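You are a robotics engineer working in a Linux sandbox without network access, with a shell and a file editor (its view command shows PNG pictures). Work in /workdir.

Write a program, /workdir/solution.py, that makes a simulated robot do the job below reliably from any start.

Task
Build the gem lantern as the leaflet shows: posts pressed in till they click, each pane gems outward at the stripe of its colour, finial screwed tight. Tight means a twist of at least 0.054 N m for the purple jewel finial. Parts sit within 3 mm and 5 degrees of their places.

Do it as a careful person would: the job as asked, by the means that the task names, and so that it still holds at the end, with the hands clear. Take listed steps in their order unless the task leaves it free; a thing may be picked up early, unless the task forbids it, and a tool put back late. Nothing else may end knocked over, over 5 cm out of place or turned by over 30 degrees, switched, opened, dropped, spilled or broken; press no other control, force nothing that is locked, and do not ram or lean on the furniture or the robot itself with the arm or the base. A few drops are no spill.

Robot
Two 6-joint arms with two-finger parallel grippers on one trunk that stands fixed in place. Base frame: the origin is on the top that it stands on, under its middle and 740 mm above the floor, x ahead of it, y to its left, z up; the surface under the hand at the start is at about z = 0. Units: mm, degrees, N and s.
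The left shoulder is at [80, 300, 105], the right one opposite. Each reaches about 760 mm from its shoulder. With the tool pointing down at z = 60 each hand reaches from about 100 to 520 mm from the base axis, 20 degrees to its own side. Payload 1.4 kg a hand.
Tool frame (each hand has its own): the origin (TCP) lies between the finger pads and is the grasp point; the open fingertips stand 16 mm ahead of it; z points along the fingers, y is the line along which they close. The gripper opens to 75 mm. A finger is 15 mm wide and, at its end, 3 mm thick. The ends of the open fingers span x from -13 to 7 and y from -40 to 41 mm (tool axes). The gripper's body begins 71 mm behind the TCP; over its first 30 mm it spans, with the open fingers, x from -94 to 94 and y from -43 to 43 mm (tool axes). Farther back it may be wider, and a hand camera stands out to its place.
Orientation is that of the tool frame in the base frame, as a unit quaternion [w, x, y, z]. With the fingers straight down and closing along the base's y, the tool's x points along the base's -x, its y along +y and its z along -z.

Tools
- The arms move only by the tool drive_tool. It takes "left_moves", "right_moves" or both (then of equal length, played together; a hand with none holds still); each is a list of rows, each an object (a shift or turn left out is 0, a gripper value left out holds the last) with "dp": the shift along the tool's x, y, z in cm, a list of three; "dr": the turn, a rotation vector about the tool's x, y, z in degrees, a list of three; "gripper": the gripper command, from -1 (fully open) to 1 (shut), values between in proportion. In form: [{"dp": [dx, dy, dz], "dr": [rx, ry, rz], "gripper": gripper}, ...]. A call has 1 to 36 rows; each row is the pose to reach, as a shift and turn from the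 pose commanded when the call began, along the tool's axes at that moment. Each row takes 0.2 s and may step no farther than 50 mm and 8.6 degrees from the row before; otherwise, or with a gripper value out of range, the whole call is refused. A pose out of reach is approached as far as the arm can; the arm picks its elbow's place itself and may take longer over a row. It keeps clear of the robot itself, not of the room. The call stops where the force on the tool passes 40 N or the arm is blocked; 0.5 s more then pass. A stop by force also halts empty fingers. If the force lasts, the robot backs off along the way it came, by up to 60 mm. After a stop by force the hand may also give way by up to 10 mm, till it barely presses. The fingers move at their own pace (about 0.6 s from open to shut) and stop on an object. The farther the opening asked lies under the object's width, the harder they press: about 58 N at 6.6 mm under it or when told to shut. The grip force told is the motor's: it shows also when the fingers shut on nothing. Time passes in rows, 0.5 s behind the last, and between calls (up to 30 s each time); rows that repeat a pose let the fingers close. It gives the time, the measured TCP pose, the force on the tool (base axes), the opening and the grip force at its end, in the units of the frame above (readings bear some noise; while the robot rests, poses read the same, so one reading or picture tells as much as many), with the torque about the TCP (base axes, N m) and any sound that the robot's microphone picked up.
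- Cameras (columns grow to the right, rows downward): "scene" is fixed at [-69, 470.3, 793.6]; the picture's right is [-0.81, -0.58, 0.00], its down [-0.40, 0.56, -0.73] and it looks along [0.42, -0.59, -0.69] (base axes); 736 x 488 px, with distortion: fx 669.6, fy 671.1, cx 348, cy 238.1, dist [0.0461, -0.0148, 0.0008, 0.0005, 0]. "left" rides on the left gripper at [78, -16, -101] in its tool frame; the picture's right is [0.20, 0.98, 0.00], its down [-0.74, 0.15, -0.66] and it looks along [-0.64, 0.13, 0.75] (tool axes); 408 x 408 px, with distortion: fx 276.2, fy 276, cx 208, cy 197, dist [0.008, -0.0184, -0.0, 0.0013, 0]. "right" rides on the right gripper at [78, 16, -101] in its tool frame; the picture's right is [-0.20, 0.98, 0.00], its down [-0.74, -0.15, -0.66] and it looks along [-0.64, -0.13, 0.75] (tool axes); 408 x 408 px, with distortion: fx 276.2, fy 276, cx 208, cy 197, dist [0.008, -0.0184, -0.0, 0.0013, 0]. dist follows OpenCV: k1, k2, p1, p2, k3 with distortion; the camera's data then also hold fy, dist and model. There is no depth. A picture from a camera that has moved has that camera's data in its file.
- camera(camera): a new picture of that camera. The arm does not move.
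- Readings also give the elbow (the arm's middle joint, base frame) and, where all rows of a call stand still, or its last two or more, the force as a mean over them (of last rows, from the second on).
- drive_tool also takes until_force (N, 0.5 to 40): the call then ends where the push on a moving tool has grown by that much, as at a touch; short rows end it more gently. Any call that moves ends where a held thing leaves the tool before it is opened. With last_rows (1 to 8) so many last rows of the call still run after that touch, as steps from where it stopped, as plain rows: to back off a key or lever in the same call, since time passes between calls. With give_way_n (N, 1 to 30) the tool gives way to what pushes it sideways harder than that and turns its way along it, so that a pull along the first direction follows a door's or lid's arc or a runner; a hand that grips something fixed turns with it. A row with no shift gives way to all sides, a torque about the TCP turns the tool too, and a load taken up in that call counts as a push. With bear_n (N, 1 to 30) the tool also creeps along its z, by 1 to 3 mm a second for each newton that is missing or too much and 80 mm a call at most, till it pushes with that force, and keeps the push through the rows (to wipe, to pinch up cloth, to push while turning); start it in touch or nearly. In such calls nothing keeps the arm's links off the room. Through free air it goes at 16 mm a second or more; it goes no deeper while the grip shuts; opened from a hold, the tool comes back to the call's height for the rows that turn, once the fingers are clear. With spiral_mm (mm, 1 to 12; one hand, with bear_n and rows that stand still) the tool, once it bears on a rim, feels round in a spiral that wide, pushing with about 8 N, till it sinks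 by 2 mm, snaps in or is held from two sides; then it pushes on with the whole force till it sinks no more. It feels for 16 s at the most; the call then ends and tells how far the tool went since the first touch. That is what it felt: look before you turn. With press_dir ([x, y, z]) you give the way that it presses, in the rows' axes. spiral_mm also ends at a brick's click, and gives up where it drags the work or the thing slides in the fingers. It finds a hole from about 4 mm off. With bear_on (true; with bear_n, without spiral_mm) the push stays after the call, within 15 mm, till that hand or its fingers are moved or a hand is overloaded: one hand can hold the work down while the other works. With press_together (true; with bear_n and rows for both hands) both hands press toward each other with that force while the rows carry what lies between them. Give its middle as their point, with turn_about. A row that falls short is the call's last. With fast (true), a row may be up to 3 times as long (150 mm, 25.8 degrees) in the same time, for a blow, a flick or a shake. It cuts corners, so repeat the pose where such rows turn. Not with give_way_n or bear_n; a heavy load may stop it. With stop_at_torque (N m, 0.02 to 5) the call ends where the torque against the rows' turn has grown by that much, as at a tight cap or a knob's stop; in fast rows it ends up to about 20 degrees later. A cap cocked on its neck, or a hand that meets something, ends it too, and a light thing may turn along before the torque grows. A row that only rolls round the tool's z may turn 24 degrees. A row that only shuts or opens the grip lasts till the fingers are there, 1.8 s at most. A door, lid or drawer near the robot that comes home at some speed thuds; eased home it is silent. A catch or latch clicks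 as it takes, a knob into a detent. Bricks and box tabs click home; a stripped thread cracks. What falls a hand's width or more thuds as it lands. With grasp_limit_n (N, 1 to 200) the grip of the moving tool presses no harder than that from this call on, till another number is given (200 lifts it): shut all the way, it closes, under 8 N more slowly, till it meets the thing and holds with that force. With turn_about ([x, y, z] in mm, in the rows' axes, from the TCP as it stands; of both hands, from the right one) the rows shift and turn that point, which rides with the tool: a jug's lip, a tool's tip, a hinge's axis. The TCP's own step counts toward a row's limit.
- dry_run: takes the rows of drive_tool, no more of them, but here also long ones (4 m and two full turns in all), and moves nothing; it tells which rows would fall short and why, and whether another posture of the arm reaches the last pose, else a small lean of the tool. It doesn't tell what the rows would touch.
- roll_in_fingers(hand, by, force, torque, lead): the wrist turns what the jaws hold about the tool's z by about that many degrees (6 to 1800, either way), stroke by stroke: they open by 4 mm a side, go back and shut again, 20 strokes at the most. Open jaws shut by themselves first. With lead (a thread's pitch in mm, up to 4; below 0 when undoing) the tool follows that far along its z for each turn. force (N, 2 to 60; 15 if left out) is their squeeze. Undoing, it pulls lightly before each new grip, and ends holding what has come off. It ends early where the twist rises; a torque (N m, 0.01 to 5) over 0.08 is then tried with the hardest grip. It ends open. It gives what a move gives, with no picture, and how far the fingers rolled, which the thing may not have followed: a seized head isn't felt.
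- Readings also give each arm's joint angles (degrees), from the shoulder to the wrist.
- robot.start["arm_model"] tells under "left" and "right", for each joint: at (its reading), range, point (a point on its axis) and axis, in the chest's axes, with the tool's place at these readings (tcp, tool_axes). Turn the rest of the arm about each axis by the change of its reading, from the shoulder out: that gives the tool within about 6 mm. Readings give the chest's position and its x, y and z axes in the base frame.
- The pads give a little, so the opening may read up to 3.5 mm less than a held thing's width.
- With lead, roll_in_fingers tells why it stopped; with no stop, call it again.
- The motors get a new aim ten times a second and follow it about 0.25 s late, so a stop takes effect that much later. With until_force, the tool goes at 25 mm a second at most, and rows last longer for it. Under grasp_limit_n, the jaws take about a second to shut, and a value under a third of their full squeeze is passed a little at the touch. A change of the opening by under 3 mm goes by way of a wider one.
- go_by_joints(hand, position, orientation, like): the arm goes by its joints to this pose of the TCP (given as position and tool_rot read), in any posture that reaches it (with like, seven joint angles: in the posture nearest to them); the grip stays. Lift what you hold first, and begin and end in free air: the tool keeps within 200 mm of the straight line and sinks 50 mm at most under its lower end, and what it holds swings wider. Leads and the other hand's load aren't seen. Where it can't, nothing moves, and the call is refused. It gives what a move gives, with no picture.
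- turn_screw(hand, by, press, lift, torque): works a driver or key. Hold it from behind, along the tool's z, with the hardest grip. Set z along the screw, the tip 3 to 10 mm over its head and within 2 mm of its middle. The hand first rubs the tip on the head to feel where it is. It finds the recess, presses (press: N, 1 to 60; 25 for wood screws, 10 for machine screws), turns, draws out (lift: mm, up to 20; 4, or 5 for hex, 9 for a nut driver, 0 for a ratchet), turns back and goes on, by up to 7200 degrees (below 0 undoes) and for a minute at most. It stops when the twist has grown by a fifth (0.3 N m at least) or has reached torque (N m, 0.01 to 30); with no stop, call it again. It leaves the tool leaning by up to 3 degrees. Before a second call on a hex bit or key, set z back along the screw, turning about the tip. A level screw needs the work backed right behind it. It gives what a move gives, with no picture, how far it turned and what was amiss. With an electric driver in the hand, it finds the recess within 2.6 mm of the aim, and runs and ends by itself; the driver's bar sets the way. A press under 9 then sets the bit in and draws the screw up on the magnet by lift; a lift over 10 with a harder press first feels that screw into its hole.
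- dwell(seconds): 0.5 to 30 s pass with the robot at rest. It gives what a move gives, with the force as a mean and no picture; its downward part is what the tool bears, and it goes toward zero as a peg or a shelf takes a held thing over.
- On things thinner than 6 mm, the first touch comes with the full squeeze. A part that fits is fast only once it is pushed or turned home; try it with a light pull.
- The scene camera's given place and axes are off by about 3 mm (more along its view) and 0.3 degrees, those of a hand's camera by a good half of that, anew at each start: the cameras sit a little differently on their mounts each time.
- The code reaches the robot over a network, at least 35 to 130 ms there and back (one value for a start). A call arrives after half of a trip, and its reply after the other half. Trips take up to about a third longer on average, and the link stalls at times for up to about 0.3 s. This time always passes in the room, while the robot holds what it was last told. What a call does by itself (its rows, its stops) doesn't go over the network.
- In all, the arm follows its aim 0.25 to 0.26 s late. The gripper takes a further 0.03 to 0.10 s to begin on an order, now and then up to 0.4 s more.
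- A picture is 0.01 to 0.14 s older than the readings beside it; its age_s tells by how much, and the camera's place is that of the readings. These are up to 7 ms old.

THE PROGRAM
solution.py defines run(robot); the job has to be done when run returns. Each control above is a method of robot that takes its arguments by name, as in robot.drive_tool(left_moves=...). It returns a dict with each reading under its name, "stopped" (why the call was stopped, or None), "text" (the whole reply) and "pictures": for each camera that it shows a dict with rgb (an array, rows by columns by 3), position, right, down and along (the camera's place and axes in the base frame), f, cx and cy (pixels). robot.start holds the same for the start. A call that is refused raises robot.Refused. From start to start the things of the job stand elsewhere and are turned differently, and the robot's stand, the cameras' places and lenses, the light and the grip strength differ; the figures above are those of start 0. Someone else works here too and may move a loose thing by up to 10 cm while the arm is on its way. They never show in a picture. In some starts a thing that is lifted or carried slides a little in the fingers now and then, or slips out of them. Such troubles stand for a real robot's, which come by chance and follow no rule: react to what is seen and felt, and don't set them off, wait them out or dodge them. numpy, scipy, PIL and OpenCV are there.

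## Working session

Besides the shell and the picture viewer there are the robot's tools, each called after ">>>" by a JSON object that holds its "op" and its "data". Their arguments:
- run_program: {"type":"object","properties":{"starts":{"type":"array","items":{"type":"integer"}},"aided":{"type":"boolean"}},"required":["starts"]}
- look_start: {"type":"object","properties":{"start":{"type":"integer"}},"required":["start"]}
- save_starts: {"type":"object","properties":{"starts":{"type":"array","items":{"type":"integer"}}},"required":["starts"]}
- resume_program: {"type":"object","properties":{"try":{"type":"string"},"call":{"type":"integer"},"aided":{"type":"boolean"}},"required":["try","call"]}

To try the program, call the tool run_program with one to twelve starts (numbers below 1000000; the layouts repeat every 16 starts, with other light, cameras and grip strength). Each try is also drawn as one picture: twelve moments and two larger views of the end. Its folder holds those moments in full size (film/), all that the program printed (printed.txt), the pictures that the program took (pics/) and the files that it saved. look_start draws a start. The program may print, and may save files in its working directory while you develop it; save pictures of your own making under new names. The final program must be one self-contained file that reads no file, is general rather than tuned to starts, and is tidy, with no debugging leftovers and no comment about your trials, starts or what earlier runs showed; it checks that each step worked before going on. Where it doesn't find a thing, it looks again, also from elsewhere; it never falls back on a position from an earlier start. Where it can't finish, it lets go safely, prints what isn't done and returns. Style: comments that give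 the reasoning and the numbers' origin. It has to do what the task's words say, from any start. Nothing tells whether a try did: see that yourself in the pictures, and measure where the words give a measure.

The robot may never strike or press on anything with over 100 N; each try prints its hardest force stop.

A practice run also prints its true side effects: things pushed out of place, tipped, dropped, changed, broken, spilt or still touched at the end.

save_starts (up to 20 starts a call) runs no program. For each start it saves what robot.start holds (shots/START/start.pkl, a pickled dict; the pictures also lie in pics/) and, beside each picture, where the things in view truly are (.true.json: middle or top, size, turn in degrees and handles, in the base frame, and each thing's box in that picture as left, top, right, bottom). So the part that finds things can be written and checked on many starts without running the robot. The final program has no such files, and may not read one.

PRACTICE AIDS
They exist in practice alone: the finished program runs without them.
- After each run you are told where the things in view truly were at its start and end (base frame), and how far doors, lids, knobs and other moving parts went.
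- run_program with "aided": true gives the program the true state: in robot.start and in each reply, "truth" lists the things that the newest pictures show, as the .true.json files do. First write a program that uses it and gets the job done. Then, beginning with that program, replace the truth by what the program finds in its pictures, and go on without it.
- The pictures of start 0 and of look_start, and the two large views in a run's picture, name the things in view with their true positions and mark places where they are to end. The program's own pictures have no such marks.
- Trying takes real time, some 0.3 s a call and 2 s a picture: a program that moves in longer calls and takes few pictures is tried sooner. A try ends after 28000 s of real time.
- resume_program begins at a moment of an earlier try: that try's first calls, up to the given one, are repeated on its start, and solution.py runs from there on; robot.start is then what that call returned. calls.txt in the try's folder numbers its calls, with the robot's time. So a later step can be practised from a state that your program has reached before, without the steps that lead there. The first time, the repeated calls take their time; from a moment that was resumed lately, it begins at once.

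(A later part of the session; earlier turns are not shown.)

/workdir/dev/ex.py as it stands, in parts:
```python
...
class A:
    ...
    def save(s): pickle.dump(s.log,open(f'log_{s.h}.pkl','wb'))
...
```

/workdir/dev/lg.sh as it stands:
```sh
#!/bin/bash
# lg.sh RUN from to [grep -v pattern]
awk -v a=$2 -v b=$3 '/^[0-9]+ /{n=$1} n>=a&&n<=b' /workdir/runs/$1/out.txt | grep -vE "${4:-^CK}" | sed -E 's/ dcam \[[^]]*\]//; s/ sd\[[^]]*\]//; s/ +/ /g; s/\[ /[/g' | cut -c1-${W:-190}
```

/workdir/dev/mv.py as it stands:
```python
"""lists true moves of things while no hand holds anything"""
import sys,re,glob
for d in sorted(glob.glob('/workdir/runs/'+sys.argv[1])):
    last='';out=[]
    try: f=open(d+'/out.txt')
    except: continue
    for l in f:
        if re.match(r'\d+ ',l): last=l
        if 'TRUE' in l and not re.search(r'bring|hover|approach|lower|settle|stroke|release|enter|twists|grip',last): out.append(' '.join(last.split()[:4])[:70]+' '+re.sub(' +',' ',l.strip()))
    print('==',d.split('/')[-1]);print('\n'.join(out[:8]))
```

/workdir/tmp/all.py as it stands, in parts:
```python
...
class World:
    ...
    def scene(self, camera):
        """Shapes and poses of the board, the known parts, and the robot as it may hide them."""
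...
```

>>> {"op": "run_program", "data": {"starts": [112,113,114,115,116,117,118,122,123,124,126,127], "aided": true}}

```text
start 112: the program ran to its end; ended at 1079 s after 557 calls; force stops 0; side effects: none; picture: runs/029_start112/film.png
truly, at the start (base frame, mm): battery candle middle [415.0, -174.0, 38.0], turned 106.0 degrees; blue gem pane middle [403.0, 105.0, 58.0], turned -90.0 degrees; yellow gem pane middle [403.0, -15.0, 58.0], turned -90.0 degrees; green gem pane middle [403.0, -395.0, 58.0], turned -90.0 degrees; red gem pane middle [403.0, -515.0, 58.0], turned -90.0 degrees; black lantern roof middle [219.0, -448.0, 40.0], turned -41.0 degrees; grooved corner post middle [260.0, 110.0, 70.0], turned -90.0 degrees; grooved corner post middle [260.0, 60.0, 70.0], turned -90.0 degrees; grooved corner post middle [260.0, 10.0, 70.0], turned -90.0 degrees; grooved corner post middle [260.0, -40.0, 70.0], turned -90.0 degrees; purple jewel finial middle [236.0, -593.0, 25.0], turned 171.0 degrees; white washing basket middle [415.0, 340.0, 30.0], turned -90.0 degrees; pink t-shirt middle [314.0, 335.0, 36.0], its own corners (two of the hem, then the upper outer ends) [[307.0, 399.0, 5.0], [294.0, 367.0, 6.0], [333.0, 257.0, 5.0], [282.0, 413.0, 6.0]], the middle of its top edge [346.0, 394.0, 37.0], 20% lying open; black lantern plinth middle [310.0, -205.0, 21.0], turned -90.0 degrees; lantern project board middle [345.0, -205.0, 16.0], turned -90.0 degrees; yellow t-shirt middle [558.0, 335.0, 36.0], its own corners (two of the hem, then the upper outer ends) [[551.0, 399.0, 5.0], [538.0, 367.0, 6.0], [577.0, 257.0, 5.0], [526.0, 413.0, 6.0]], the middle of its top edge [590.0, 394.0, 37.0], 20% lying open
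truly, at the end (base frame, mm): blue gem pane middle [356.0, -208.0, 82.0], turned 90.0 degrees; yellow gem pane middle [310.0, -161.0, 82.0], turned 179.0 degrees; red gem pane middle [264.0, -206.0, 82.0], turned -91.0 degrees; black lantern roof middle [310.0, -207.0, 156.0], turned -1.0 degrees; grooved corner post middle [265.0, -162.0, 77.0], turned -1.0 degrees; grooved corner post middle [355.0, -162.0, 77.0], turned -1.0 degrees; grooved corner post middle [265.0, -252.0, 77.0], turned 179.0 degrees; purple jewel finial middle [310.0, -207.0, 195.0], turned -111.0 degrees; pink t-shirt middle [314.0, 335.0, 36.0], its own corners (two of the hem, then the upper outer ends) [[307.0, 399.0, 5.0], [294.0, 367.0, 6.0], [333.0, 257.0, 5.0], [282.0, 413.0, 6.0]], the middle of its top edge [346.0, 394.0, 37.0], 20% lying open; black lantern plinth middle [310.0, -207.0, 21.0], turned -90.0 degrees; white washing basket middle [415.0, 340.0, 30.0], turned -90.0 degrees; lantern project board middle [345.0, -205.0, 16.0], turned -90.0 degrees; yellow t-shirt middle [558.0, 335.0, 36.0], its own corners (two of the hem, then the upper outer ends) [[551.0, 399.0, 5.0], [538.0, 367.0, 6.0], [577.0, 257.0, 5.0], [526.0, 413.0, 6.0]], the middle of its top edge [590.0, 394.0, 37.0], 20% lying open
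367 Lost the finial; looking for it
556 The finial bears a twist of 0.23 N m
557 Done: the lantern is built
calls 557 real 1308 cpu 63

start 113: the program ran to its end; ended at 977 s after 491 calls; force stops 0; side effects: none; picture: runs/029_start113/film.png
truly, at the start (base frame, mm): battery candle middle [426.0, -183.0, 38.0], turned 34.0 degrees; blue gem pane middle [403.0, 105.0, 58.0], turned -90.0 degrees; yellow gem pane middle [403.0, -15.0, 58.0], turned -90.0 degrees; green gem pane middle [403.0, -395.0, 58.0], turned -90.0 degrees; red gem pane middle [403.0, -515.0, 58.0], turned -90.0 degrees; black lantern roof middle [164.0, -487.0, 37.0], turned -64.0 degrees; grooved corner post middle [260.0, 110.0, 70.0], turned -90.0 degrees; grooved corner post middle [260.0, 60.0, 70.0], turned -90.0 degrees; grooved corner post middle [260.0, 10.0, 70.0], turned -90.0 degrees; grooved corner post middle [260.0, -40.0, 70.0], turned -90.0 degrees; purple jewel finial middle [307.0, -572.0, 25.0], turned 126.0 degrees; white washing basket middle [415.0, 340.0, 30.0], turned -90.0 degrees; pink t-shirt middle [314.0, 335.0, 36.0], its own corners (two of the hem, then the upper outer ends) [[307.0, 399.0, 5.0], [294.0, 367.0, 6.0], [333.0, 257.0, 5.0], [282.0, 413.0, 6.0]], the middle of its top edge [346.0, 394.0, 37.0], 20% lying open; black lantern plinth middle [310.0, -205.0, 21.0], turned -90.0 degrees; lantern project board middle [345.0, -205.0, 16.0], turned -90.0 degrees; yellow t-shirt middle [558.0, 335.0, 36.0], its own corners (two of the hem, then the upper outer ends) [[551.0, 399.0, 5.0], [538.0, 367.0, 6.0], [577.0, 257.0, 5.0], [526.0, 413.0, 6.0]], the middle of its top edge [590.0, 394.0, 37.0], 20% lying open
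truly, at the end (base frame, mm): blue gem pane middle [355.0, -206.0, 82.0], turned 90.0 degrees; yellow gem pane middle [309.0, -160.0, 82.0], turned 180.0 degrees; black lantern roof middle [309.0, -206.0, 156.0], turned 89.0 degrees; grooved corner post middle [264.0, -161.0, 77.0], turned 0.0 degrees; grooved corner post middle [354.0, -161.0, 77.0], turned 0.0 degrees; grooved corner post middle [264.0, -251.0, 77.0], turned -179.0 degrees; grooved corner post middle [354.0, -251.0, 77.0], turned -179.0 degrees; purple jewel finial middle [309.0, -206.0, 195.0], turned 125.0 degrees; pink t-shirt middle [314.0, 335.0, 36.0], its own corners (two of the hem, then the upper outer ends) [[307.0, 399.0, 5.0], [294.0, 367.0, 6.0], [333.0, 257.0, 5.0], [282.0, 413.0, 6.0]], the middle of its top edge [346.0, 394.0, 37.0], 20% lying open; black lantern plinth middle [309.0, -206.0, 21.0], turned -90.0 degrees; white washing basket middle [415.0, 340.0, 30.0], turned -90.0 degrees; lantern project board middle [345.0, -205.0, 16.0], turned -90.0 degrees
490 The finial bears a twist of 0.12 N m
491 Done: the lantern is built
calls 491 real 1187 cpu 57

start 114: the program ran to its end; ended at 963 s after 482 calls; force stops 0; side effects: none; picture: runs/029_start114/film.png
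truly, at the start (base frame, mm): battery candle middle [421.0, -270.0, 38.0], turned 31.0 degrees; blue gem pane middle [403.0, 105.0, 58.0], turned -90.0 degrees; yellow gem pane middle [403.0, -15.0, 58.0], turned -90.0 degrees; green gem pane middle [403.0, -395.0, 58.0], turned -90.0 degrees; red gem pane middle [403.0, -515.0, 58.0], turned -90.0 degrees; black lantern roof middle [302.0, -390.0, 40.0], turned -81.0 degrees; grooved corner post middle [260.0, 110.0, 70.0], turned -90.0 degrees; grooved corner post middle [260.0, 60.0, 70.0], turned -90.0 degrees; grooved corner post middle [260.0, 10.0, 70.0], turned -90.0 degrees; grooved corner post middle [260.0, -40.0, 70.0], turned -90.0 degrees; purple jewel finial middle [301.0, -552.0, 25.0], turned -172.0 degrees; white washing basket middle [415.0, 340.0, 30.0], turned -90.0 degrees; pink t-shirt middle [314.0, 335.0, 36.0], its own corners (two of the hem, then the upper outer ends) [[307.0, 399.0, 5.0], [294.0, 367.0, 6.0], [333.0, 257.0, 5.0], [282.0, 413.0, 6.0]], the middle of its top edge [346.0, 394.0, 37.0], 20% lying open; yellow t-shirt middle [558.0, 335.0, 36.0], its own corners (two of the hem, then the upper outer ends) [[551.0, 399.0, 5.0], [538.0, 367.0, 6.0], [577.0, 257.0, 5.0], [526.0, 413.0, 6.0]], the middle of its top edge [590.0, 394.0, 37.0], 20% lying open; black lantern plinth middle [310.0, -205.0, 21.0], turned -90.0 degrees; lantern project board middle [345.0, -205.0, 16.0], turned -90.0 degrees
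truly, at the end (base frame, mm): blue gem pane middle [356.0, -207.0, 82.0], turned 90.0 degrees; yellow gem pane middle [309.0, -160.0, 82.0], turned 180.0 degrees; black lantern roof middle [310.0, -206.0, 156.0], turned -90.0 degrees; grooved corner post middle [265.0, -162.0, 77.0], turned 0.0 degrees; grooved corner post middle [355.0, -161.0, 77.0], turned 0.0 degrees; grooved corner post middle [265.0, -252.0, 77.0], turned -180.0 degrees; grooved corner post middle [355.0, -251.0, 77.0], turned -89.0 degrees; purple jewel finial middle [310.0, -206.0, 195.0], turned 4.0 degrees; pink t-shirt middle [314.0, 335.0, 36.0], its own corners (two of the hem, then the upper outer ends) [[307.0, 399.0, 5.0], [294.0, 367.0, 6.0], [333.0, 257.0, 5.0], [282.0, 413.0, 6.0]], the middle of its top edge [346.0, 394.0, 37.0], 20% lying open; black lantern plinth middle [310.0, -206.0, 21.0], turned -90.0 degrees; white washing basket middle [415.0, 340.0, 30.0], turned -90.0 degrees; lantern project board middle [345.0, -205.0, 16.0], turned -90.0 degrees
481 The finial bears a twist of 0.21 N m
482 Done: the lantern is built
calls 482 real 1158 cpu 54

start 115: the program ran to its end; ended at 1061 s after 513 calls; force stops 0; side effects: none; picture: runs/029_start115/film.png
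truly, at the start (base frame, mm): battery candle middle [198.0, -141.0, 33.0], turned -179.0 degrees; blue gem pane middle [403.0, 205.0, 58.0], turned -90.0 degrees; yellow gem pane middle [403.0, 85.0, 58.0], turned -90.0 degrees; green gem pane middle [403.0, -295.0, 58.0], turned -90.0 degrees; red gem pane middle [403.0, -415.0, 58.0], turned -90.0 degrees; black lantern roof middle [194.0, -317.0, 38.0], turned -13.0 degrees; grooved corner post middle [260.0, 210.0, 70.0], turned -90.0 degrees; grooved corner post middle [260.0, 160.0, 70.0], turned -90.0 degrees; grooved corner post middle [260.0, 110.0, 70.0], turned -90.0 degrees; grooved corner post middle [260.0, 60.0, 70.0], turned -90.0 degrees; purple jewel finial middle [259.0, -582.0, 13.0], turned 2.0 degrees; white washing basket middle [415.0, 440.0, 30.0], turned -90.0 degrees; pink t-shirt middle [314.0, 435.0, 36.0], its own corners (two of the hem, then the upper outer ends) [[307.0, 499.0, 5.0], [294.0, 467.0, 6.0], [333.0, 357.0, 5.0], [282.0, 513.0, 6.0]], the middle of its top edge [346.0, 494.0, 37.0], 20% lying open; yellow t-shirt middle [558.0, 435.0, 36.0], its own corners (two of the hem, then the upper outer ends) [[551.0, 499.0, 5.0], [538.0, 467.0, 6.0], [577.0, 357.0, 5.0], [526.0, 513.0, 6.0]], the middle of its top edge [590.0, 494.0, 37.0], 20% lying open; black lantern plinth middle [310.0, -105.0, 21.0], turned -90.0 degrees; lantern project board middle [345.0, -105.0, 16.0], turned -90.0 degrees
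truly, at the end (base frame, mm): battery candle middle [311.0, -106.0, 54.0], turned -44.0 degrees; blue gem pane middle [357.0, -106.0, 82.0], turned 91.0 degrees; yellow gem pane middle [310.0, -60.0, 82.0], turned -180.0 degrees; red gem pane middle [265.0, -106.0, 82.0], turned -90.0 degrees; black lantern roof middle [311.0, -107.0, 156.0], turned -90.0 degrees; grooved corner post middle [266.0, -62.0, 77.0], turned -179.0 degrees; grooved corner post middle [356.0, -61.0, 77.0], turned -91.0 degrees; grooved corner post middle [266.0, -152.0, 77.0], turned 0.0 degrees; grooved corner post middle [356.0, -151.0, 77.0], turned 0.0 degrees; purple jewel finial middle [311.0, -107.0, 195.0], turned -21.0 degrees; pink t-shirt middle [314.0, 435.0, 36.0], its own corners (two of the hem, then the upper outer ends) [[307.0, 499.0, 5.0], [294.0, 467.0, 6.0], [333.0, 357.0, 5.0], [282.0, 513.0, 6.0]], the middle of its top edge [346.0, 494.0, 37.0], 20% lying open; white washing basket middle [415.0, 440.0, 30.0], turned -90.0 degrees; black lantern plinth middle [311.0, -107.0, 21.0], turned -90.0 degrees
512 The finial bears a twist of 0.16 N m
513 Done: the lantern is built
calls 513 real 1293 cpu 81

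start 116: the program ran to its end; ended at 955 s after 475 calls; force stops 0; side effects: none; picture: runs/029_start116/film.png
truly, at the start (base frame, mm): battery candle middle [334.0, -20.0, 38.0], turned -102.0 degrees; blue gem pane middle [403.0, 405.0, 58.0], turned -90.0 degrees; yellow gem pane middle [403.0, 285.0, 58.0], turned -90.0 degrees; green gem pane middle [403.0, -95.0, 58.0], turned -90.0 degrees; red gem pane middle [403.0, -215.0, 58.0], turned -90.0 degrees; black lantern roof middle [285.0, -150.0, 40.0], turned -90.0 degrees; grooved corner post middle [260.0, 410.0, 70.0], turned -90.0 degrees; grooved corner post middle [260.0, 360.0, 70.0], turned -90.0 degrees; grooved corner post middle [260.0, 310.0, 70.0], turned -90.0 degrees; grooved corner post middle [260.0, 260.0, 70.0], turned -90.0 degrees; purple jewel finial middle [230.0, -269.0, 25.0], turned 161.0 degrees; black lantern plinth middle [310.0, 95.0, 21.0], turned -90.0 degrees; lantern project board middle [345.0, 95.0, 16.0], turned -90.0 degrees; gem lantern leaflet middle [633.0, 200.0, 133.0], turned -97.0 degrees; pink t-shirt middle [314.0, 635.0, 36.0], its own corners (two of the hem, then the upper outer ends) [[307.0, 699.0, 5.0], [294.0, 667.0, 6.0], [333.0, 557.0, 5.0], [282.0, 713.0, 6.0]], the middle of its top edge [346.0, 694.0, 37.0], 20% lying open; white washing basket middle [415.0, 640.0, 30.0], turned -90.0 degrees
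truly, at the end (base frame, mm): red gem pane middle [264.0, 95.0, 82.0], turned -91.0 degrees; black lantern roof middle [309.0, 95.0, 156.0], turned -1.0 degrees; grooved corner post middle [265.0, 140.0, 77.0], turned -89.0 degrees; grooved corner post middle [264.0, 50.0, 77.0], turned 180.0 degrees; purple jewel finial middle [309.0, 95.0, 195.0], turned -127.0 degrees; pink t-shirt middle [314.0, 635.0, 36.0], its own corners (two of the hem, then the upper outer ends) [[307.0, 699.0, 5.0], [294.0, 667.0, 6.0], [333.0, 557.0, 5.0], [282.0, 713.0, 6.0]], the middle of its top edge [346.0, 694.0, 37.0], 20% lying open; black lantern plinth middle [309.0, 95.0, 21.0], turned -90.0 degrees; lantern project board middle [345.0, 95.0, 16.0], turned -90.0 degrees; white washing basket middle [415.0, 640.0, 30.0], turned -90.0 degrees
474 The finial bears a twist of 0.16 N m
475 Done: the lantern is built
calls 475 real 1183 cpu 59

start 117: the program ran to its end; ended at 904 s after 443 calls; force stops 0; side effects: none; picture: runs/029_start117/film.png
truly, at the start (base frame, mm): battery candle middle [300.0, -109.0, 38.0], turned 178.0 degrees; blue gem pane middle [403.0, 355.0, 58.0], turned -90.0 degrees; yellow gem pane middle [403.0, 235.0, 58.0], turned -90.0 degrees; green gem pane middle [403.0, -145.0, 58.0], turned -90.0 degrees; red gem pane middle [403.0, -265.0, 58.0], turned -90.0 degrees; black lantern roof middle [277.0, -227.0, 40.0], turned 93.0 degrees; grooved corner post middle [260.0, 360.0, 70.0], turned -90.0 degrees; grooved corner post middle [260.0, 310.0, 70.0], turned -90.0 degrees; grooved corner post middle [260.0, 260.0, 70.0], turned -90.0 degrees; grooved corner post middle [260.0, 210.0, 70.0], turned -90.0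 degrees; purple jewel finial middle [314.0, -338.0, 25.0], turned -116.0 degrees; lantern project board middle [345.0, 45.0, 16.0], turned -90.0 degrees; black lantern plinth middle [310.0, 45.0, 21.0], turned -90.0 degrees; white washing basket middle [415.0, 590.0, 30.0], turned -90.0 degrees; pink t-shirt middle [314.0, 585.0, 36.0], its own corners (two of the hem, then the upper outer ends) [[307.0, 649.0, 5.0], [294.0, 617.0, 6.0], [333.0, 507.0, 5.0], [282.0, 663.0, 6.0]], the middle of its top edge [346.0, 644.0, 37.0], 20% lying open; gem lantern leaflet middle [614.0, 45.0, 133.0], turned -86.0 degrees
truly, at the end (base frame, mm): green gem pane middle [311.0, -1.0, 82.0], turned 0.0 degrees; red gem pane middle [264.0, 46.0, 82.0], turned -90.0 degrees; black lantern roof middle [310.0, 45.0, 156.0], turned -1.0 degrees; grooved corner post middle [265.0, 90.0, 77.0], turned -180.0 degrees; grooved corner post middle [265.0, 0.0, 77.0], turned 180.0 degrees; grooved corner post middle [355.0, 0.0, 77.0], turned -91.0 degrees; purple jewel finial middle [310.0, 45.0, 195.0], turned -7.0 degrees; pink t-shirt middle [314.0, 585.0, 36.0], its own corners (two of the hem, then the upper outer ends) [[307.0, 649.0, 5.0], [294.0, 617.0, 6.0], [333.0, 507.0, 5.0], [282.0, 663.0, 6.0]], the middle of its top edge [346.0, 644.0, 37.0], 20% lying open; white washing basket middle [415.0, 590.0, 30.0], turned -90.0 degrees
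442 The finial bears a twist of 0.17 N m
443 Done: the lantern is built
calls 443 real 1142 cpu 49

start 118: the program ran to its end; ended at 915 s after 455 calls; force stops 0; side effects: none; picture: runs/029_start118/film.png
truly, at the start (base frame, mm): battery candle middle [406.0, -172.0, 38.0], turned 97.0 degrees; blue gem pane middle [353.0, 455.0, 58.0], turned -90.0 degrees; yellow gem pane middle [353.0, 335.0, 58.0], turned -90.0 degrees; green gem pane middle [353.0, -45.0, 58.0], turned -90.0 degrees; red gem pane middle [353.0, -165.0, 58.0], turned -90.0 degrees; black lantern roof middle [243.0, -51.0, 40.0], turned -107.0 degrees; grooved corner post middle [210.0, 460.0, 70.0], turned -90.0 degrees; grooved corner post middle [210.0, 410.0, 70.0], turned -90.0 degrees; grooved corner post middle [210.0, 360.0, 70.0], turned -90.0 degrees; grooved corner post middle [210.0, 310.0, 70.0], turned -90.0 degrees; purple jewel finial middle [243.0, -247.0, 25.0], turned -46.0 degrees; pink t-shirt middle [264.0, 685.0, 36.0], its own corners (two of the hem, then the upper outer ends) [[257.0, 749.0, 5.0], [244.0, 717.0, 6.0], [283.0, 607.0, 5.0], [232.0, 763.0, 6.0]], the middle of its top edge [296.0, 744.0, 37.0], 20% lying open; white washing basket middle [365.0, 690.0, 30.0], turned -90.0 degrees; yellow t-shirt middle [508.0, 685.0, 36.0], its own corners (two of the hem, then the upper outer ends) [[501.0, 749.0, 5.0], [488.0, 717.0, 6.0], [527.0, 607.0, 5.0], [476.0, 763.0, 6.0]], the middle of its top edge [540.0, 744.0, 37.0], 20% lying open; black lantern plinth middle [260.0, 145.0, 21.0], turned -90.0 degrees; lantern project board middle [295.0, 145.0, 16.0], turned -90.0 degrees
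truly, at the end (base frame, mm): green gem pane middle [259.0, 99.0, 82.0], turned 0.0 degrees; red gem pane middle [214.0, 146.0, 82.0], turned -90.0 degrees; black lantern roof middle [260.0, 145.0, 156.0], turned -91.0 degrees; grooved corner post middle [215.0, 191.0, 77.0], turned -180.0 degrees; grooved corner post middle [214.0, 101.0, 77.0], turned 179.0 degrees; grooved corner post middle [304.0, 100.0, 77.0], turned -91.0 degrees; purple jewel finial middle [260.0, 145.0, 195.0], turned -7.0 degrees; black lantern plinth middle [260.0, 145.0, 21.0], turned -90.0 degrees; lantern project board middle [295.0, 145.0, 16.0], turned -90.0 degrees; pink t-shirt middle [264.0, 685.0, 36.0], its own corners (two of the hem, then the upper outer ends) [[257.0, 749.0, 5.0], [244.0, 717.0, 6.0], [283.0, 607.0, 5.0], [232.0, 763.0, 6.0]], the middle of its top edge [296.0, 744.0, 37.0], 20% lying open
310 Lost the finial; looking for it
454 The finial bears a twist of 0.18 N m
455 Done: the lantern is built
calls 455 real 1069 cpu 54

start 122: the program ran to its end; ended at 1034 s after 531 calls; force stops 0; side effects: none; picture: runs/029_start122/film.png
truly, at the start (base frame, mm): battery candle middle [438.0, -303.0, 38.0], turned 157.0 degrees; blue gem pane middle [403.0, 105.0, 58.0], turned -90.0 degrees; yellow gem pane middle [403.0, -15.0, 58.0], turned -90.0 degrees; green gem pane middle [403.0, -395.0, 58.0], turned -90.0 degrees; red gem pane middle [403.0, -515.0, 58.0], turned -90.0 degrees; black lantern roof middle [198.0, -379.0, 38.0], turned -163.0 degrees; grooved corner post middle [260.0, 110.0, 70.0], turned -90.0 degrees; grooved corner post middle [260.0, 60.0, 70.0], turned -90.0 degrees; grooved corner post middle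 [260.0, 10.0, 70.0], turned -90.0 degrees; grooved corner post middle [260.0, -40.0, 70.0], turned -90.0 degrees; purple jewel finial middle [292.0, -683.0, 13.0], turned -7.0 degrees; white washing basket middle [415.0, 340.0, 30.0], turned -90.0 degrees; pink t-shirt middle [314.0, 335.0, 36.0], its own corners (two of the hem, then the upper outer ends) [[307.0, 399.0, 5.0], [294.0, 367.0, 6.0], [333.0, 257.0, 5.0], [282.0, 413.0, 6.0]], the middle of its top edge [346.0, 394.0, 37.0], 20% lying open; black lantern plinth middle [310.0, -205.0, 21.0], turned -90.0 degrees; lantern project board middle [345.0, -205.0, 16.0], turned -90.0 degrees; yellow t-shirt middle [558.0, 335.0, 36.0], its own corners (two of the hem, then the upper outer ends) [[551.0, 399.0, 5.0], [538.0, 367.0, 6.0], [577.0, 257.0, 5.0], [526.0, 413.0, 6.0]], the middle of its top edge [590.0, 394.0, 37.0], 20% lying open
truly, at the end (base frame, mm): blue gem pane middle [356.0, -206.0, 82.0], turned 89.0 degrees; red gem pane middle [264.0, -206.0, 82.0], turned -90.0 degrees; black lantern roof middle [310.0, -205.0, 156.0], turned 179.0 degrees; grooved corner post middle [265.0, -160.0, 77.0], turned -179.0 degrees; grooved corner post middle [265.0, -250.0, 77.0], turned 180.0 degrees; purple jewel finial middle [310.0, -205.0, 195.0], turned -69.0 degrees; pink t-shirt middle [314.0, 335.0, 36.0], its own corners (two of the hem, then the upper outer ends) [[307.0, 399.0, 5.0], [294.0, 367.0, 6.0], [333.0, 257.0, 5.0], [282.0, 413.0, 6.0]], the middle of its top edge [346.0, 394.0, 37.0], 20% lying open; white washing basket middle [415.0, 340.0, 30.0], turned -90.0 degrees; black lantern plinth middle [310.0, -205.0, 21.0], turned -90.0 degrees; lantern project board middle [345.0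, -205.0, 16.0], turned -90.0 degrees; yellow t-shirt middle [558.0, 335.0, 36.0], its own corners (two of the hem, then the upper outer ends) [[551.0, 399.0, 5.0], [538.0, 367.0, 6.0], [577.0, 257.0, 5.0], [526.0, 413.0, 6.0]], the middle of its top edge [590.0, 394.0, 37.0], 20% lying open
530 The finial bears a twist of 0.21 N m
531 Done: the lantern is built
calls 531 real 1249 cpu 64

start 123: the program ran to its end; ended at 1057 s after 494 calls; force stops 0; side effects: none; picture: runs/029_start123/film.png
truly, at the start (base frame, mm): blue gem pane middle [403.0, 105.0, 58.0], turned -90.0 degrees; yellow gem pane middle [403.0, -15.0, 58.0], turned -90.0 degrees; green gem pane middle [403.0, -395.0, 58.0], turned -90.0 degrees; red gem pane middle [403.0, -515.0, 58.0], turned -90.0 degrees; black lantern roof middle [499.0, -504.0, 38.0], turned 162.0 degrees; grooved corner post middle [260.0, 110.0, 70.0], turned -90.0 degrees; grooved corner post middle [260.0, 60.0, 70.0], turned -90.0 degrees; grooved corner post middle [260.0, 10.0, 70.0], turned -90.0 degrees; grooved corner post middle [260.0, -40.0, 70.0], turned -90.0 degrees; white washing basket middle [415.0, 340.0, 30.0], turned -90.0 degrees; pink t-shirt middle [314.0, 335.0, 36.0], its own corners (two of the hem, then the upper outer ends) [[307.0, 399.0, 5.0], [294.0, 367.0, 6.0], [333.0, 257.0, 5.0], [282.0, 413.0, 6.0]], the middle of its top edge [346.0, 394.0, 37.0], 20% lying open; black lantern plinth middle [310.0, -205.0, 21.0], turned -90.0 degrees; lantern project board middle [345.0, -205.0, 16.0], turned -90.0 degrees; yellow t-shirt middle [558.0, 335.0, 36.0], its own corners (two of the hem, then the upper outer ends) [[551.0, 399.0, 5.0], [538.0, 367.0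, 6.0], [577.0, 257.0, 5.0], [526.0, 413.0, 6.0]], the middle of its top edge [590.0, 394.0, 37.0], 20% lying open; gem lantern leaflet middle [652.0, -172.0, 133.0], turned -89.0 degrees
truly, at the end (base frame, mm): blue gem pane middle [355.0, -207.0, 82.0], turned 91.0 degrees; yellow gem pane middle [309.0, -161.0, 82.0], turned -180.0 degrees; red gem pane middle [263.0, -208.0, 82.0], turned -89.0 degrees; black lantern roof middle [309.0, -208.0, 156.0], turned -180.0 degrees; grooved corner post middle [263.0, -163.0, 77.0], turned 0.0 degrees; grooved corner post middle [353.0, -162.0, 77.0], turned 0.0 degrees; grooved corner post middle [265.0, -253.0, 77.0], turned -179.0 degrees; purple jewel finial middle [309.0, -208.0, 195.0], turned -37.0 degrees; pink t-shirt middle [314.0, 335.0, 36.0], its own corners (two of the hem, then the upper outer ends) [[307.0, 399.0, 5.0], [294.0, 367.0, 6.0], [333.0, 257.0, 5.0], [282.0, 413.0, 6.0]], the middle of its top edge [346.0, 394.0, 37.0], 20% lying open; black lantern plinth middle [309.0, -207.0, 21.0], turned -89.0 degrees; white washing basket middle [415.0, 340.0, 30.0], turned -90.0 degrees; lantern project board middle [345.0, -205.0, 16.0], turned -90.0 degrees; yellow t-shirt middle [558.0, 335.0, 36.0], its own corners (two of the hem, then the upper outer ends) [[551.0, 399.0, 5.0], [538.0, 367.0, 6.0], [577.0, 257.0, 5.0], [526.0, 413.0, 6.0]], the middle of its top edge [590.0, 394.0, 37.0], 20% lying open
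493 The finial bears a twist of 0.21 N m
494 Done: the lantern is built
calls 494 real 1320 cpu 83

start 124: the program ran to its end; ended at 918 s after 448 calls; force stops 0; side effects: none; picture: runs/029_start124/film.png
truly, at the start (base frame, mm): battery candle middle [227.0, 153.0, 38.0], turned -175.0 degrees; blue gem pane middle [403.0, 355.0, 58.0], turned -90.0 degrees; yellow gem pane middle [403.0, 235.0, 58.0], turned -90.0 degrees; green gem pane middle [403.0, -145.0, 58.0], turned -90.0 degrees; red gem pane middle [403.0, -265.0, 58.0], turned -90.0 degrees; black lantern roof middle [260.0, -177.0, 40.0], turned -79.0 degrees; grooved corner post middle [260.0, 360.0, 70.0], turned -90.0 degrees; grooved corner post middle [260.0, 310.0, 70.0], turned -90.0 degrees; grooved corner post middle [260.0, 260.0, 70.0], turned -90.0 degrees; grooved corner post middle [260.0, 210.0, 70.0], turned -90.0 degrees; purple jewel finial middle [310.0, -366.0, 16.0], turned -127.0 degrees; lantern project board middle [345.0, 45.0, 16.0], turned -90.0 degrees; black lantern plinth middle [310.0, 45.0, 21.0], turned -90.0 degrees; pink t-shirt middle [314.0, 585.0, 36.0], its own corners (two of the hem, then the upper outer ends) [[307.0, 649.0, 5.0], [294.0, 617.0, 6.0], [333.0, 507.0, 5.0], [282.0, 663.0, 6.0]], the middle of its top edge [346.0, 644.0, 37.0], 20% lying open; white washing basket middle [415.0, 590.0, 30.0], turned -90.0 degrees; gem lantern leaflet middle [630.0, -14.0, 133.0], turned -88.0 degrees
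truly, at the end (base frame, mm): green gem pane middle [310.0, -2.0, 82.0], turned 0.0 degrees; red gem pane middle [265.0, 44.0, 82.0], turned -91.0 degrees; black lantern roof middle [310.0, 45.0, 156.0], turned -1.0 degrees; grooved corner post middle [265.0, 90.0, 77.0], turned -89.0 degrees; grooved corner post middle [265.0, 0.0, 77.0], turned 179.0 degrees; grooved corner post middle [355.0, -1.0, 77.0], turned 180.0 degrees; purple jewel finial middle [310.0, 45.0, 195.0], turned 50.0 degrees; pink t-shirt middle [314.0, 585.0, 36.0], its own corners (two of the hem, then the upper outer ends) [[307.0, 649.0, 5.0], [294.0, 617.0, 6.0], [333.0, 507.0, 5.0], [282.0, 663.0, 6.0]], the middle of its top edge [346.0, 644.0, 37.0], 20% lying open; white washing basket middle [415.0, 590.0, 30.0], turned -90.0 degrees
447 The finial bears a twist of 0.18 N m
448 Done: the lantern is built
calls 448 real 1092 cpu 51

start 126: the program ran to its end; ended at 320 s after 108 calls; force stops 0; side effects: none; picture: runs/029_start126/film.png
truly, at the start (base frame, mm): battery candle middle [89.0, -108.0, 29.0], turned 103.0 degrees; blue gem pane middle [403.0, 205.0, 58.0], turned -90.0 degrees; yellow gem pane middle [403.0, 85.0, 58.0], turned -90.0 degrees; green gem pane middle [403.0, -295.0, 58.0], turned -90.0 degrees; red gem pane middle [403.0, -415.0, 58.0], turned -90.0 degrees; black lantern roof middle [196.0, -378.0, 38.0], turned 91.0 degrees; grooved corner post middle [260.0, 210.0, 70.0], turned -90.0 degrees; grooved corner post middle [260.0, 160.0, 70.0], turned -90.0 degrees; grooved corner post middle [260.0, 110.0, 70.0], turned -90.0 degrees; grooved corner post middle [260.0, 60.0, 70.0], turned -90.0 degrees; purple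 jewel finial middle [369.0, -458.0, 25.0], turned 124.0 degrees; white washing basket middle [415.0, 440.0, 30.0], turned -90.0 degrees; pink t-shirt middle [314.0, 435.0, 36.0], its own corners (two of the hem, then the upper outer ends) [[307.0, 499.0, 5.0], [294.0, 467.0, 6.0], [333.0, 357.0, 5.0], [282.0, 513.0, 6.0]], the middle of its top edge [346.0, 494.0, 37.0], 20% lying open; yellow t-shirt middle [558.0, 435.0, 36.0], its own corners (two of the hem, then the upper outer ends) [[551.0, 499.0, 5.0], [538.0, 467.0, 6.0], [577.0, 357.0, 5.0], [526.0, 513.0, 6.0]], the middle of its top edge [590.0, 494.0, 37.0], 20% lying open; black lantern plinth middle [310.0, -105.0, 21.0], turned -90.0 degrees; lantern project board middle [345.0, -105.0, 16.0], turned -90.0 degrees
truly, at the end (base frame, mm): battery candle middle [89.0, -108.0, 29.0], turned 103.0 degrees; blue gem pane middle [403.0, 205.0, 58.0], turned -90.0 degrees; yellow gem pane middle [403.0, 85.0, 58.0], turned -90.0 degrees; green gem pane middle [403.0, -295.0, 58.0], turned -90.0 degrees; red gem pane middle [403.0, -415.0, 58.0], turned -90.0 degrees; black lantern roof middle [196.0, -378.0, 38.0], turned 91.0 degrees; grooved corner post middle [260.0, 210.0, 70.0], turned -90.0 degrees; grooved corner post middle [260.0, 160.0, 70.0], turned -90.0 degrees; grooved corner post middle [260.0, 110.0, 70.0], turned -90.0 degrees; grooved corner post middle [260.0, 60.0, 70.0], turned -90.0 degrees; purple jewel finial middle [369.0, -458.0, 25.0], turned 124.0 degrees; pink t-shirt middle [314.0, 435.0, 36.0], its own corners (two of the hem, then the upper outer ends) [[307.0, 499.0, 5.0], [294.0, 467.0, 6.0], [333.0, 357.0, 5.0], [282.0, 513.0, 6.0]], the middle of its top edge [346.0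, 494.0, 37.0], 20% lying open; white washing basket middle [415.0, 440.0, 30.0], turned -90.0 degrees; black lantern plinth middle [310.0, -105.0, 21.0], turned -90.0 degrees; yellow t-shirt middle [558.0, 435.0, 36.0], its own corners (two of the hem, then the upper outer ends) [[551.0, 499.0, 5.0], [538.0, 467.0, 6.0], [577.0, 357.0, 5.0], [526.0, 513.0, 6.0]], the middle of its top edge [590.0, 494.0, 37.0], 20% lying open
53 The left hand finds no clear way
71 The left hand finds no clear way
89 The left hand finds no clear way
107 The left hand finds no clear way
107 Gave up: the left hand finds no clear way
108 Not done: candle, post 1, post 2, post 3, post 4, blue pane, yellow pane, red pane, green pane, roof, finial
calls 108 real 338 cpu 83

start 127: the program ran to its end; ended at 936 s after 460 calls; force stops 0; side effects: none; picture: runs/029_start127/film.png
truly, at the start (base frame, mm): battery candle middle [424.0, -312.0, 38.0], turned -104.0 degrees; blue gem pane middle [403.0, 105.0, 58.0], turned -90.0 degrees; yellow gem pane middle [403.0, -15.0, 58.0], turned -90.0 degrees; green gem pane middle [403.0, -395.0, 58.0], turned -90.0 degrees; red gem pane middle [403.0, -515.0, 58.0], turned -90.0 degrees; black lantern roof middle [187.0, -483.0, 38.0], turned 29.0 degrees; grooved corner post middle [260.0, 110.0, 70.0], turned -90.0 degrees; grooved corner post middle [260.0, 60.0, 70.0], turned -90.0 degrees; grooved corner post middle [260.0, 10.0, 70.0], turned -90.0 degrees; grooved corner post middle [260.0, -40.0, 70.0], turned -90.0 degrees; purple jewel finial middle [284.0, -618.0, 16.0], turned 165.0 degrees; white washing basket middle [415.0, 340.0, 30.0], turned -90.0 degrees; pink t-shirt middle [314.0, 335.0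, 36.0], its own corners (two of the hem, then the upper outer ends) [[307.0, 399.0, 5.0], [294.0, 367.0, 6.0], [333.0, 257.0, 5.0], [282.0, 413.0, 6.0]], the middle of its top edge [346.0, 394.0, 37.0], 20% lying open; black lantern plinth middle [310.0, -205.0, 21.0], turned -90.0 degrees; lantern project board middle [345.0, -205.0, 16.0], turned -90.0 degrees; yellow t-shirt middle [558.0, 335.0, 36.0], its own corners (two of the hem, then the upper outer ends) [[551.0, 399.0, 5.0], [538.0, 367.0, 6.0], [577.0, 257.0, 5.0], [526.0, 413.0, 6.0]], the middle of its top edge [590.0, 394.0, 37.0], 20% lying open
truly, at the end (base frame, mm): blue gem pane middle [356.0, -206.0, 82.0], turned 90.0 degrees; black lantern roof middle [310.0, -205.0, 156.0], turned 179.0 degrees; grooved corner post middle [265.0, -160.0, 77.0], turned -1.0 degrees; grooved corner post middle [265.0, -250.0, 77.0], turned -89.0 degrees; purple jewel finial middle [310.0, -205.0, 195.0], turned -110.0 degrees; pink t-shirt middle [314.0, 335.0, 36.0], its own corners (two of the hem, then the upper outer ends) [[307.0, 399.0, 5.0], [294.0, 367.0, 6.0], [333.0, 257.0, 5.0], [282.0, 413.0, 6.0]], the middle of its top edge [346.0, 394.0, 37.0], 20% lying open; black lantern plinth middle [310.0, -205.0, 21.0], turned -90.0 degrees; white washing basket middle [415.0, 340.0, 30.0], turned -90.0 degrees; lantern project board middle [345.0, -205.0, 16.0], turned -90.0 degrees; yellow t-shirt middle [558.0, 335.0, 36.0], its own corners (two of the hem, then the upper outer ends) [[551.0, 399.0, 5.0], [538.0, 367.0, 6.0], [577.0, 257.0, 5.0], [526.0, 413.0, 6.0]], the middle of its top edge [590.0, 394.0, 37.0], 20% lying open
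459 The finial bears a twist of 0.20 N m
460 Done: the lantern is built
calls 460 real 1172 cpu 56
```

```bash
cd /workdir/dev; python ck.py '029*'; python mv.py '029*' | grep -v '^$' | grep -B1 -v '^=='; ls ../shots | tr '\n' ' '
```

```text
29_start112 11 worst shift (1.1, 'battery candle') yaw 1.0 tilt 0
29_start113 11 worst shift (1.0, 'red gem pane') yaw 1.0 tilt 0
29_start114 11 worst shift (1.4, 'purple jewel finial') yaw 1.0 tilt 1
29_start115 11 worst shift (1.2, 'yellow gem pane') yaw 2.0 tilt 0
29_start116 11 worst shift (1.6, 'blue gem pane') yaw 1.0 tilt 1
29_start117 11 worst shift (1.4, 'purple jewel finial') yaw 1.0 tilt 1
29_start118 11 worst shift (1.7, 'purple jewel finial') yaw 1.0 tilt 1
29_start122 11 worst shift (1.4, 'purple jewel finial') yaw 1.0 tilt 0
29_start123 11 worst shift (1.4, 'purple jewel finial') yaw 1.0 tilt 1
29_start124 11 worst shift (1.3, 'red gem pane') yaw 1.0 tilt 0
29_start126 7 worst shift (396.2, 'purple jewel finial') yaw 180.0 tilt 7
29_start127 11 worst shift (1.4, 'purple jewel finial') yaw 1.0 tilt 0
== 029_start112
364 R pick>travel>follow 24 TRUE purple jewel finial [ 13. -352. 25.] 170.0 0
--
== 029_start118
307 L pick>travel>follow 19 TRUE purple jewel finial [ 32. -323. 25.] -51.0 0
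0 1 10 11 12 13 14 15 2 3 4 5 6 7 8 9 
```

```bash
cd /workdir/dev; W=170 ./lg.sh 029_start126 28 56 '^CK|board 0|board 1'; python - <<'E'
from PIL import Image
import numpy as np,glob
fs=sorted(glob.glob('/workdir/runs/029_start126/pics/*scene.png'));print([f[-13:] for f in fs])
a=[np.array(Image.open(f).convert('RGB')) for f in (fs[0],fs[5],fs[6],fs[7])]
im=np.vstack([np.hstack(a[:2]),np.hstack(a[2:])]);Image.fromarray(im).resize((1104,732)).save('/workdir/tmp/a.png')
E
```

```text
28 PIC scene check_loose_parts>find>sightings>sweep
 fits roof [-156.4 -357. 25. ] [(-21.0, 0.21, 6), (-21.6, 0.19, 8), (-25.3, 0.18, 7)]
29 R check_loose_parts>find>sightings>sweep>park>travel>follow 15 t57 [212.8 -191.7 322.1] F [0.2 -0.3 0.5] tz 0.04 w 75.0 g0 
30 L check_loose_parts>find>sightings>sweep>park>travel>follow 15 t60 [211.9 192.8 321.3] F [0.6 0.5 0.5] tz 0.01 w 75.0 g0 
31 PIC scene check_loose_parts>find>sightings>sweep
 fits roof [-111.4 -276. 25. ] [(73.0, 0.91, 5), (67.9, 0.9, 5), (67.5, 0.9, 5)]
32 L check_loose_parts>find>examine>close_ups>look_at>park>travel>follow 15 t65 [223.2 394.6 323.6] F [0.3 -0.9 -0.8] tz 0.01 w 75.0 g0 
33 R check_loose_parts>find>examine>close_ups>look_at>travel>follow 23 t70 [203. -370. 130.1] F [0.4 -0.1 0.8] tz -0.01 w 75.0 g0 
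34 PIC right check_loose_parts>find>examine>close_ups>look_at>look
 fits roof [-109.8 -272. 17.3] [(118.0, 0.91, 7), (117.6, 0.92, 7), (115.8, 0.92, 7)]
35 R check_loose_parts>find>examine>close_ups>look_at>travel>follow 18 t75 [201.3 -372. 129.2] F [-0.2 -0.6 -0.4] tz -0.01 w 75.0 g0 
36 PIC right check_loose_parts>find>examine>close_ups>look_at>look
 plinth 0.81 [0.6 -0.1 33. ] r[0. 0. 0.] 
 plinth 0.87 [0.6 2.2 33. ] r[0. 0. 0.3] 
EXAMINED roof True [-108.2 -272.3 0.3] r[-5.3 0.9 90.9] [-110.6 -273.1 8. ] r[-6.1 0.3 1.2]
37 R check_loose_parts>find>sightings>sweep>park>travel>follow 16 t80 [223.2 -393.4 322.8] F [-0.4 -0.1 0. ] tz 0.05 w 75.0 g0 
38 PIC scene check_loose_parts>find>sightings>sweep
 fits candle [-123.4 -9. 25. ] [(-4.8, 0.16, 131), (-5.3, 0.2, 131), (-5.8, 0.21, 132)]
 fits candle [314.6 -552. 25. ] [(-2.9, 0.43, 131), (-4.5, 0.47, 91), (-5.6, 0.33, 128)]
 fits candle [-279.4 -339. 25. ] [(-10.4, 0.26, 128), (-10.9, 0.27, 130), (-11.8, 0.2, 131)]
 fits candle [-180.4 -300. 25. ] [(-5.5, 0.13, 90), (-6.1, 0.32, 131), (-6.7, 0.26, 129)]
 fits candle [308.6 -207. 25. ] [(2.5, 0.76, 92), (2.2, 0.75, 93), (0.9, 0.73, 88)]
 fits candle [296.6 423. 25. ] [(3.8, 0.78, 127), (3.3, 0.72, 129), (1.3, 0.6, 131)]
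39 R check_loose_parts>find>sightings>sweep>park>travel>follow 15 t86 [211.4 -192.8 322. ] F [0.2 -0.4 0. ] tz 0.03 w 75.0 g0 
40 L check_loose_parts>find>sightings>sweep>park>travel>follow 15 t89 [215. 190. 322.4] F [0.6 1.2 -1.7] tz 0.01 w 75.0 g0 
41 PIC scene check_loose_parts>find>sightings>sweep
 fits candle [-222.4 90. 25. ] [(-5.4, 0.0, 90), (-5.7, 0.0, 131), (-5.7, 0.0, 90)]
 fits candle [-285.4 -333. 25. ] [(-9.0, 0.26, 90), (-9.6, 0.19, 130), (-9.6, 0.26, 130)]
 fits candle [317.6 -555. 25. ] [(-2.9, 0.41, 90), (-4.6, 0.48, 87), (-5.1, 0.39, 86)]
 fits candle [-126.4 117. 25. ] [(0.0, 0, 90), (0.0, 0, 90), (0.0, 0, 90)]
 fits candle [-297.4 249. 25. ] [(-10.6, 0.0, 132), (-10.8, 0.0, 131), (-11.4, 0.0, 131)]
 fits candle [-111.4 423. 25. ] [(3.9, 0.77, 89), (3.5, 0.87, 134), (3.3, 0.82, 132)]
42 R check_loose_parts>find>sightings>sweep>park>travel>follow 21 t97 [107.9 -480.8 322.8] F [0.5 0.2 -0.5] tz -0.05 w 75.0 g0 
43 L check_loose_parts>find>sightings>sweep>park>travel>follow 21 t102 [108.2 481.6 322.5] F [0.7 0.4 1. ] tz 0.04 w 75.0 g0 
44 PIC scene check_loose_parts>find>sightings>sweep
 fits candle [-279.4 261. 25. ] [(-0.2, 0.44, 132), (-0.3, 0.47, 135), (-1.4, 0.38, 131)]
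 fits candle [314.6 -552. 25. ] [(-3.0, 0.48, 93), (-4.5, 0.37, 129), (-4.6, 0.39, 130)]
 fits candle [-207.4 111. 25. ] [(4.0, 0.65, 135), (3.2, 0.59, 131), (2.0, 0.52, 89)]
 fits candle [-129.4 -60. 25. ] [(-9.4, 0.05, 89), (-9.5, 0.02, 131), (-9.9, 0.24, 126)]
 fits candle [308.6 -207. 25. ] [(2.6, 0.67, 92), (1.3, 0.69, 91), (0.6, 0.77, 83)]
 fits candle [296.6 423. 25. ] [(2.9, 0.74, 128), (1.7, 0.69, 131), (0.8, 0.53, 128)]
45 R check_loose_parts>find>sightings>survey>look_at>park>travel>follow 12 t107 [223.8 -393. 322.4] F [-0.2 -0.4 1. ] tz -0.02 w 75.0 g0 
46 L check_loose_parts>find>sightings>survey>look_at>travel>follow 26 t112 [251.6 45.5 206. ] F [-0.1 0.6 0.1] tz 0.03 w 75.0 g0 
47 PIC left check_loose_parts>find>sightings>survey>look_at>look
 plinth 0.98 [0.6 -0.1 33. ] r[0. 0. 0.] 
 fits candle [-45.4 -510. 25. ] [(-4.7, 0.33, 133), (-5.9, 0.25, 135), (-7.4, 0.22, 88)]
 fits candle [38.6 -510. 25. ] [(-3.8, 0.21, 133), (-3.9, 0.29, 134), (-4.6, 0.29, 88)]
 fits candle [-126.4 -114. 25. ] [(-9.7, 0.27, 129), (-9.7, 0.23, 92), (-10.7, 0.16, 90)]
 fits candle [152.6 96. 25. ] [(-3.2, 0.37, 17), (-3.5, 0.36, 92), (-4.4, 0.33, 88)]
 fits candle [314.6 -216. 25. ] [(1.3, 0.58, 132), (0.4, 0.62, 90), (0.0, 0.82, 88)]
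 fits candle [299.6 -507. 25. ] [(0.0, 0, 85), (-3.6, 0.43, 135), (-3.8, 0.25, 132)]
48 L check_loose_parts>find>sightings>survey>look_at>travel>follow 11 t118 [270.2 -117.6 210.4] F [0.3 0.1 0.3] tz 0.02 w 75.0 g0 
49 PIC left check_loose_parts>find>sightings>survey>look_at>look
 plinth 1.00 [0.5 -0.1 33. ] r[0. 0. 0.] 
 fits candle [-123.4 -153. 25. ] [(1.7, 0.58, 136), (-1.9, 0.43, 132), (-2.6, 0.31, 132)]
 fits candle [170.6 -15. 25. ] [(-3.6, 0.34, 129), (-3.8, 0.28, 90), (-4.4, 0.31, 131)]
 fits candle [-150.4 -366. 25. ] [(-10.0, 0.1, 92), (-10.1, 0.13, 128), (-10.2, 0.1, 131)]
 fits candle [-138.4 -531. 25. ] [(-5.7, 0.32, 134), (-7.6, 0.25, 128), (-7.9, 0.28, 126)]
 fits candle [-54.4 -531. 25. ] [(-5.6, 0.29, 130), (-6.4, 0.27, 132), (-7.1, 0.32, 126)]
 fits candle [248.6 -192. 25. ] [(-2.0, 0.66, 84), (-2.2, 0.47, 90), (-3.7, 0.27, 90)]
50 L check_loose_parts>find>sightings>survey>look_at>travel>follow 12 t125 [128.4 27.9 224.3] F [1.1 -1.3 1.1] tz -0.02 w 75.0 g0 
51 PIC left check_loose_parts>find>sightings>survey>look_at>look
 plinth 0.94 [0.6 -0.1 33. ] r[0. 0. 0.] 
 fits candle [-216.4 6. 25. ] [(38.4, 0.95, 1), (19.8, 0.86, 90), (18.6, 0.89, 90)]
 fits candle [-120.4 120. 25. ] [(-9.7, 0.07, 90), (-10.3, 0.06, 132), (-10.4, 0.06, 90)]
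 fits candle [155.6 18. 25. ] [(-2.5, 0.37, 93), (-4.0, 0.25, 94), (-4.2, 0.24, 90)]
 fits candle [-99.4 -531. 25. ] [(-2.8, 0.32, 132), (-4.6, 0.33, 132), (-5.1, 0.11, 132)]
 fits candle [-210.4 96. 25. ] [(-8.3, 0.0, 90), (-8.6, 0.0, 90), (-9.0, 0.0, 90)]
 fits candle [164.6 -93. 25. ] [(-2.2, 0.41, 95), (-2.2, 0.39, 93), (-3.5, 0.39, 89)]
52 L check_loose_parts>find>examine>close_ups>look_at>travel>follow 13 t132 [103.1 -91.2 133.6] F [0.2 2. -0.9] tz -0.03 w 75.0 g0 
53 PIC left check_loose_parts>find>examine>close_ups>look_at>look
 fits candle [-220.8 -4.4 17.3] [(28.1, 0.74, 0), (15.0, 0.67, 130), (12.1, 0.66, 91)]
 fits candle [-201.4 -24. 25. ] [(3.5, 0.58, 131), (2.9, 0.5, 128), (-7.4, 0.3, 93)]
! The left hand finds no clear way
54 PIC scene check_loose_parts>check_plinth>look
 plinth 0.99 [0.5 -0.1 33. ] r[0. 0. 0.] 
 roof 0.89 [-109.2 -272.9 8. ] r[-5.4 -0.6 1. ] 
 roof 0.89 [-108.9 -272.8 7.8] r[-5.8 -1.2 1. ] 
55 L check_loose_parts>find>sightings>sweep>park>travel>follow 30 t140 [227.4 392.8 320.5] F [-0.4 0.2 -0.1] tz -0.01 w 75.0 g0 
56 PIC scene check_loose_parts>find>sightings>sweep
 fits candle [-123.4 -12. 25. ] [(-4.3, 0.16, 131), (-4.4, 0.16, 131), (-4.4, 0.21, 88)]
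 fits candle [317.6 -555. 25. ] [(-2.9, 0.41, 91), (-3.0, 0.43, 83), (-3.5, 0.37, 129)]
 fits candle [-282.4 -342. 25. ] [(-12.4, 0.0, 131), (-13.3, 0.0, 131), (-13.3, 0.0, 131)]
 fits candle [-177.4 -300. 25. ] [(-6.3, 0.27, 129), (-6.9, 0.04, 90), (-7.7, 0.28, 136)]
 fits candle [308.6 -207. 25. ] [(1.7, 0.83, 129), (1.3, 0.84, 87), (0.4, 0.78, 128)]
 fits candle [296.6 423. 25. ] [(4.7, 0.78, 128), (1.4, 0.49, 128), (1.2, 0.6, 131)]
['000_scene.png', '004_scene.png', '008_scene.png', '020_scene.png', '032_scene.png', '033_scene.png', '034_scene.png', '038_scene.png', '047_scene.png', '051_scene.png', '055_scene.png', '069_scene.png', '071_scene.png', '075_scene.png', '079_scene.png', '091_scene.png', '093_scene.png', '096_scene.png', '100_scene.png', '111_scene.png', '113_scene.png', '116_scene.png', '119_scene.png']
```

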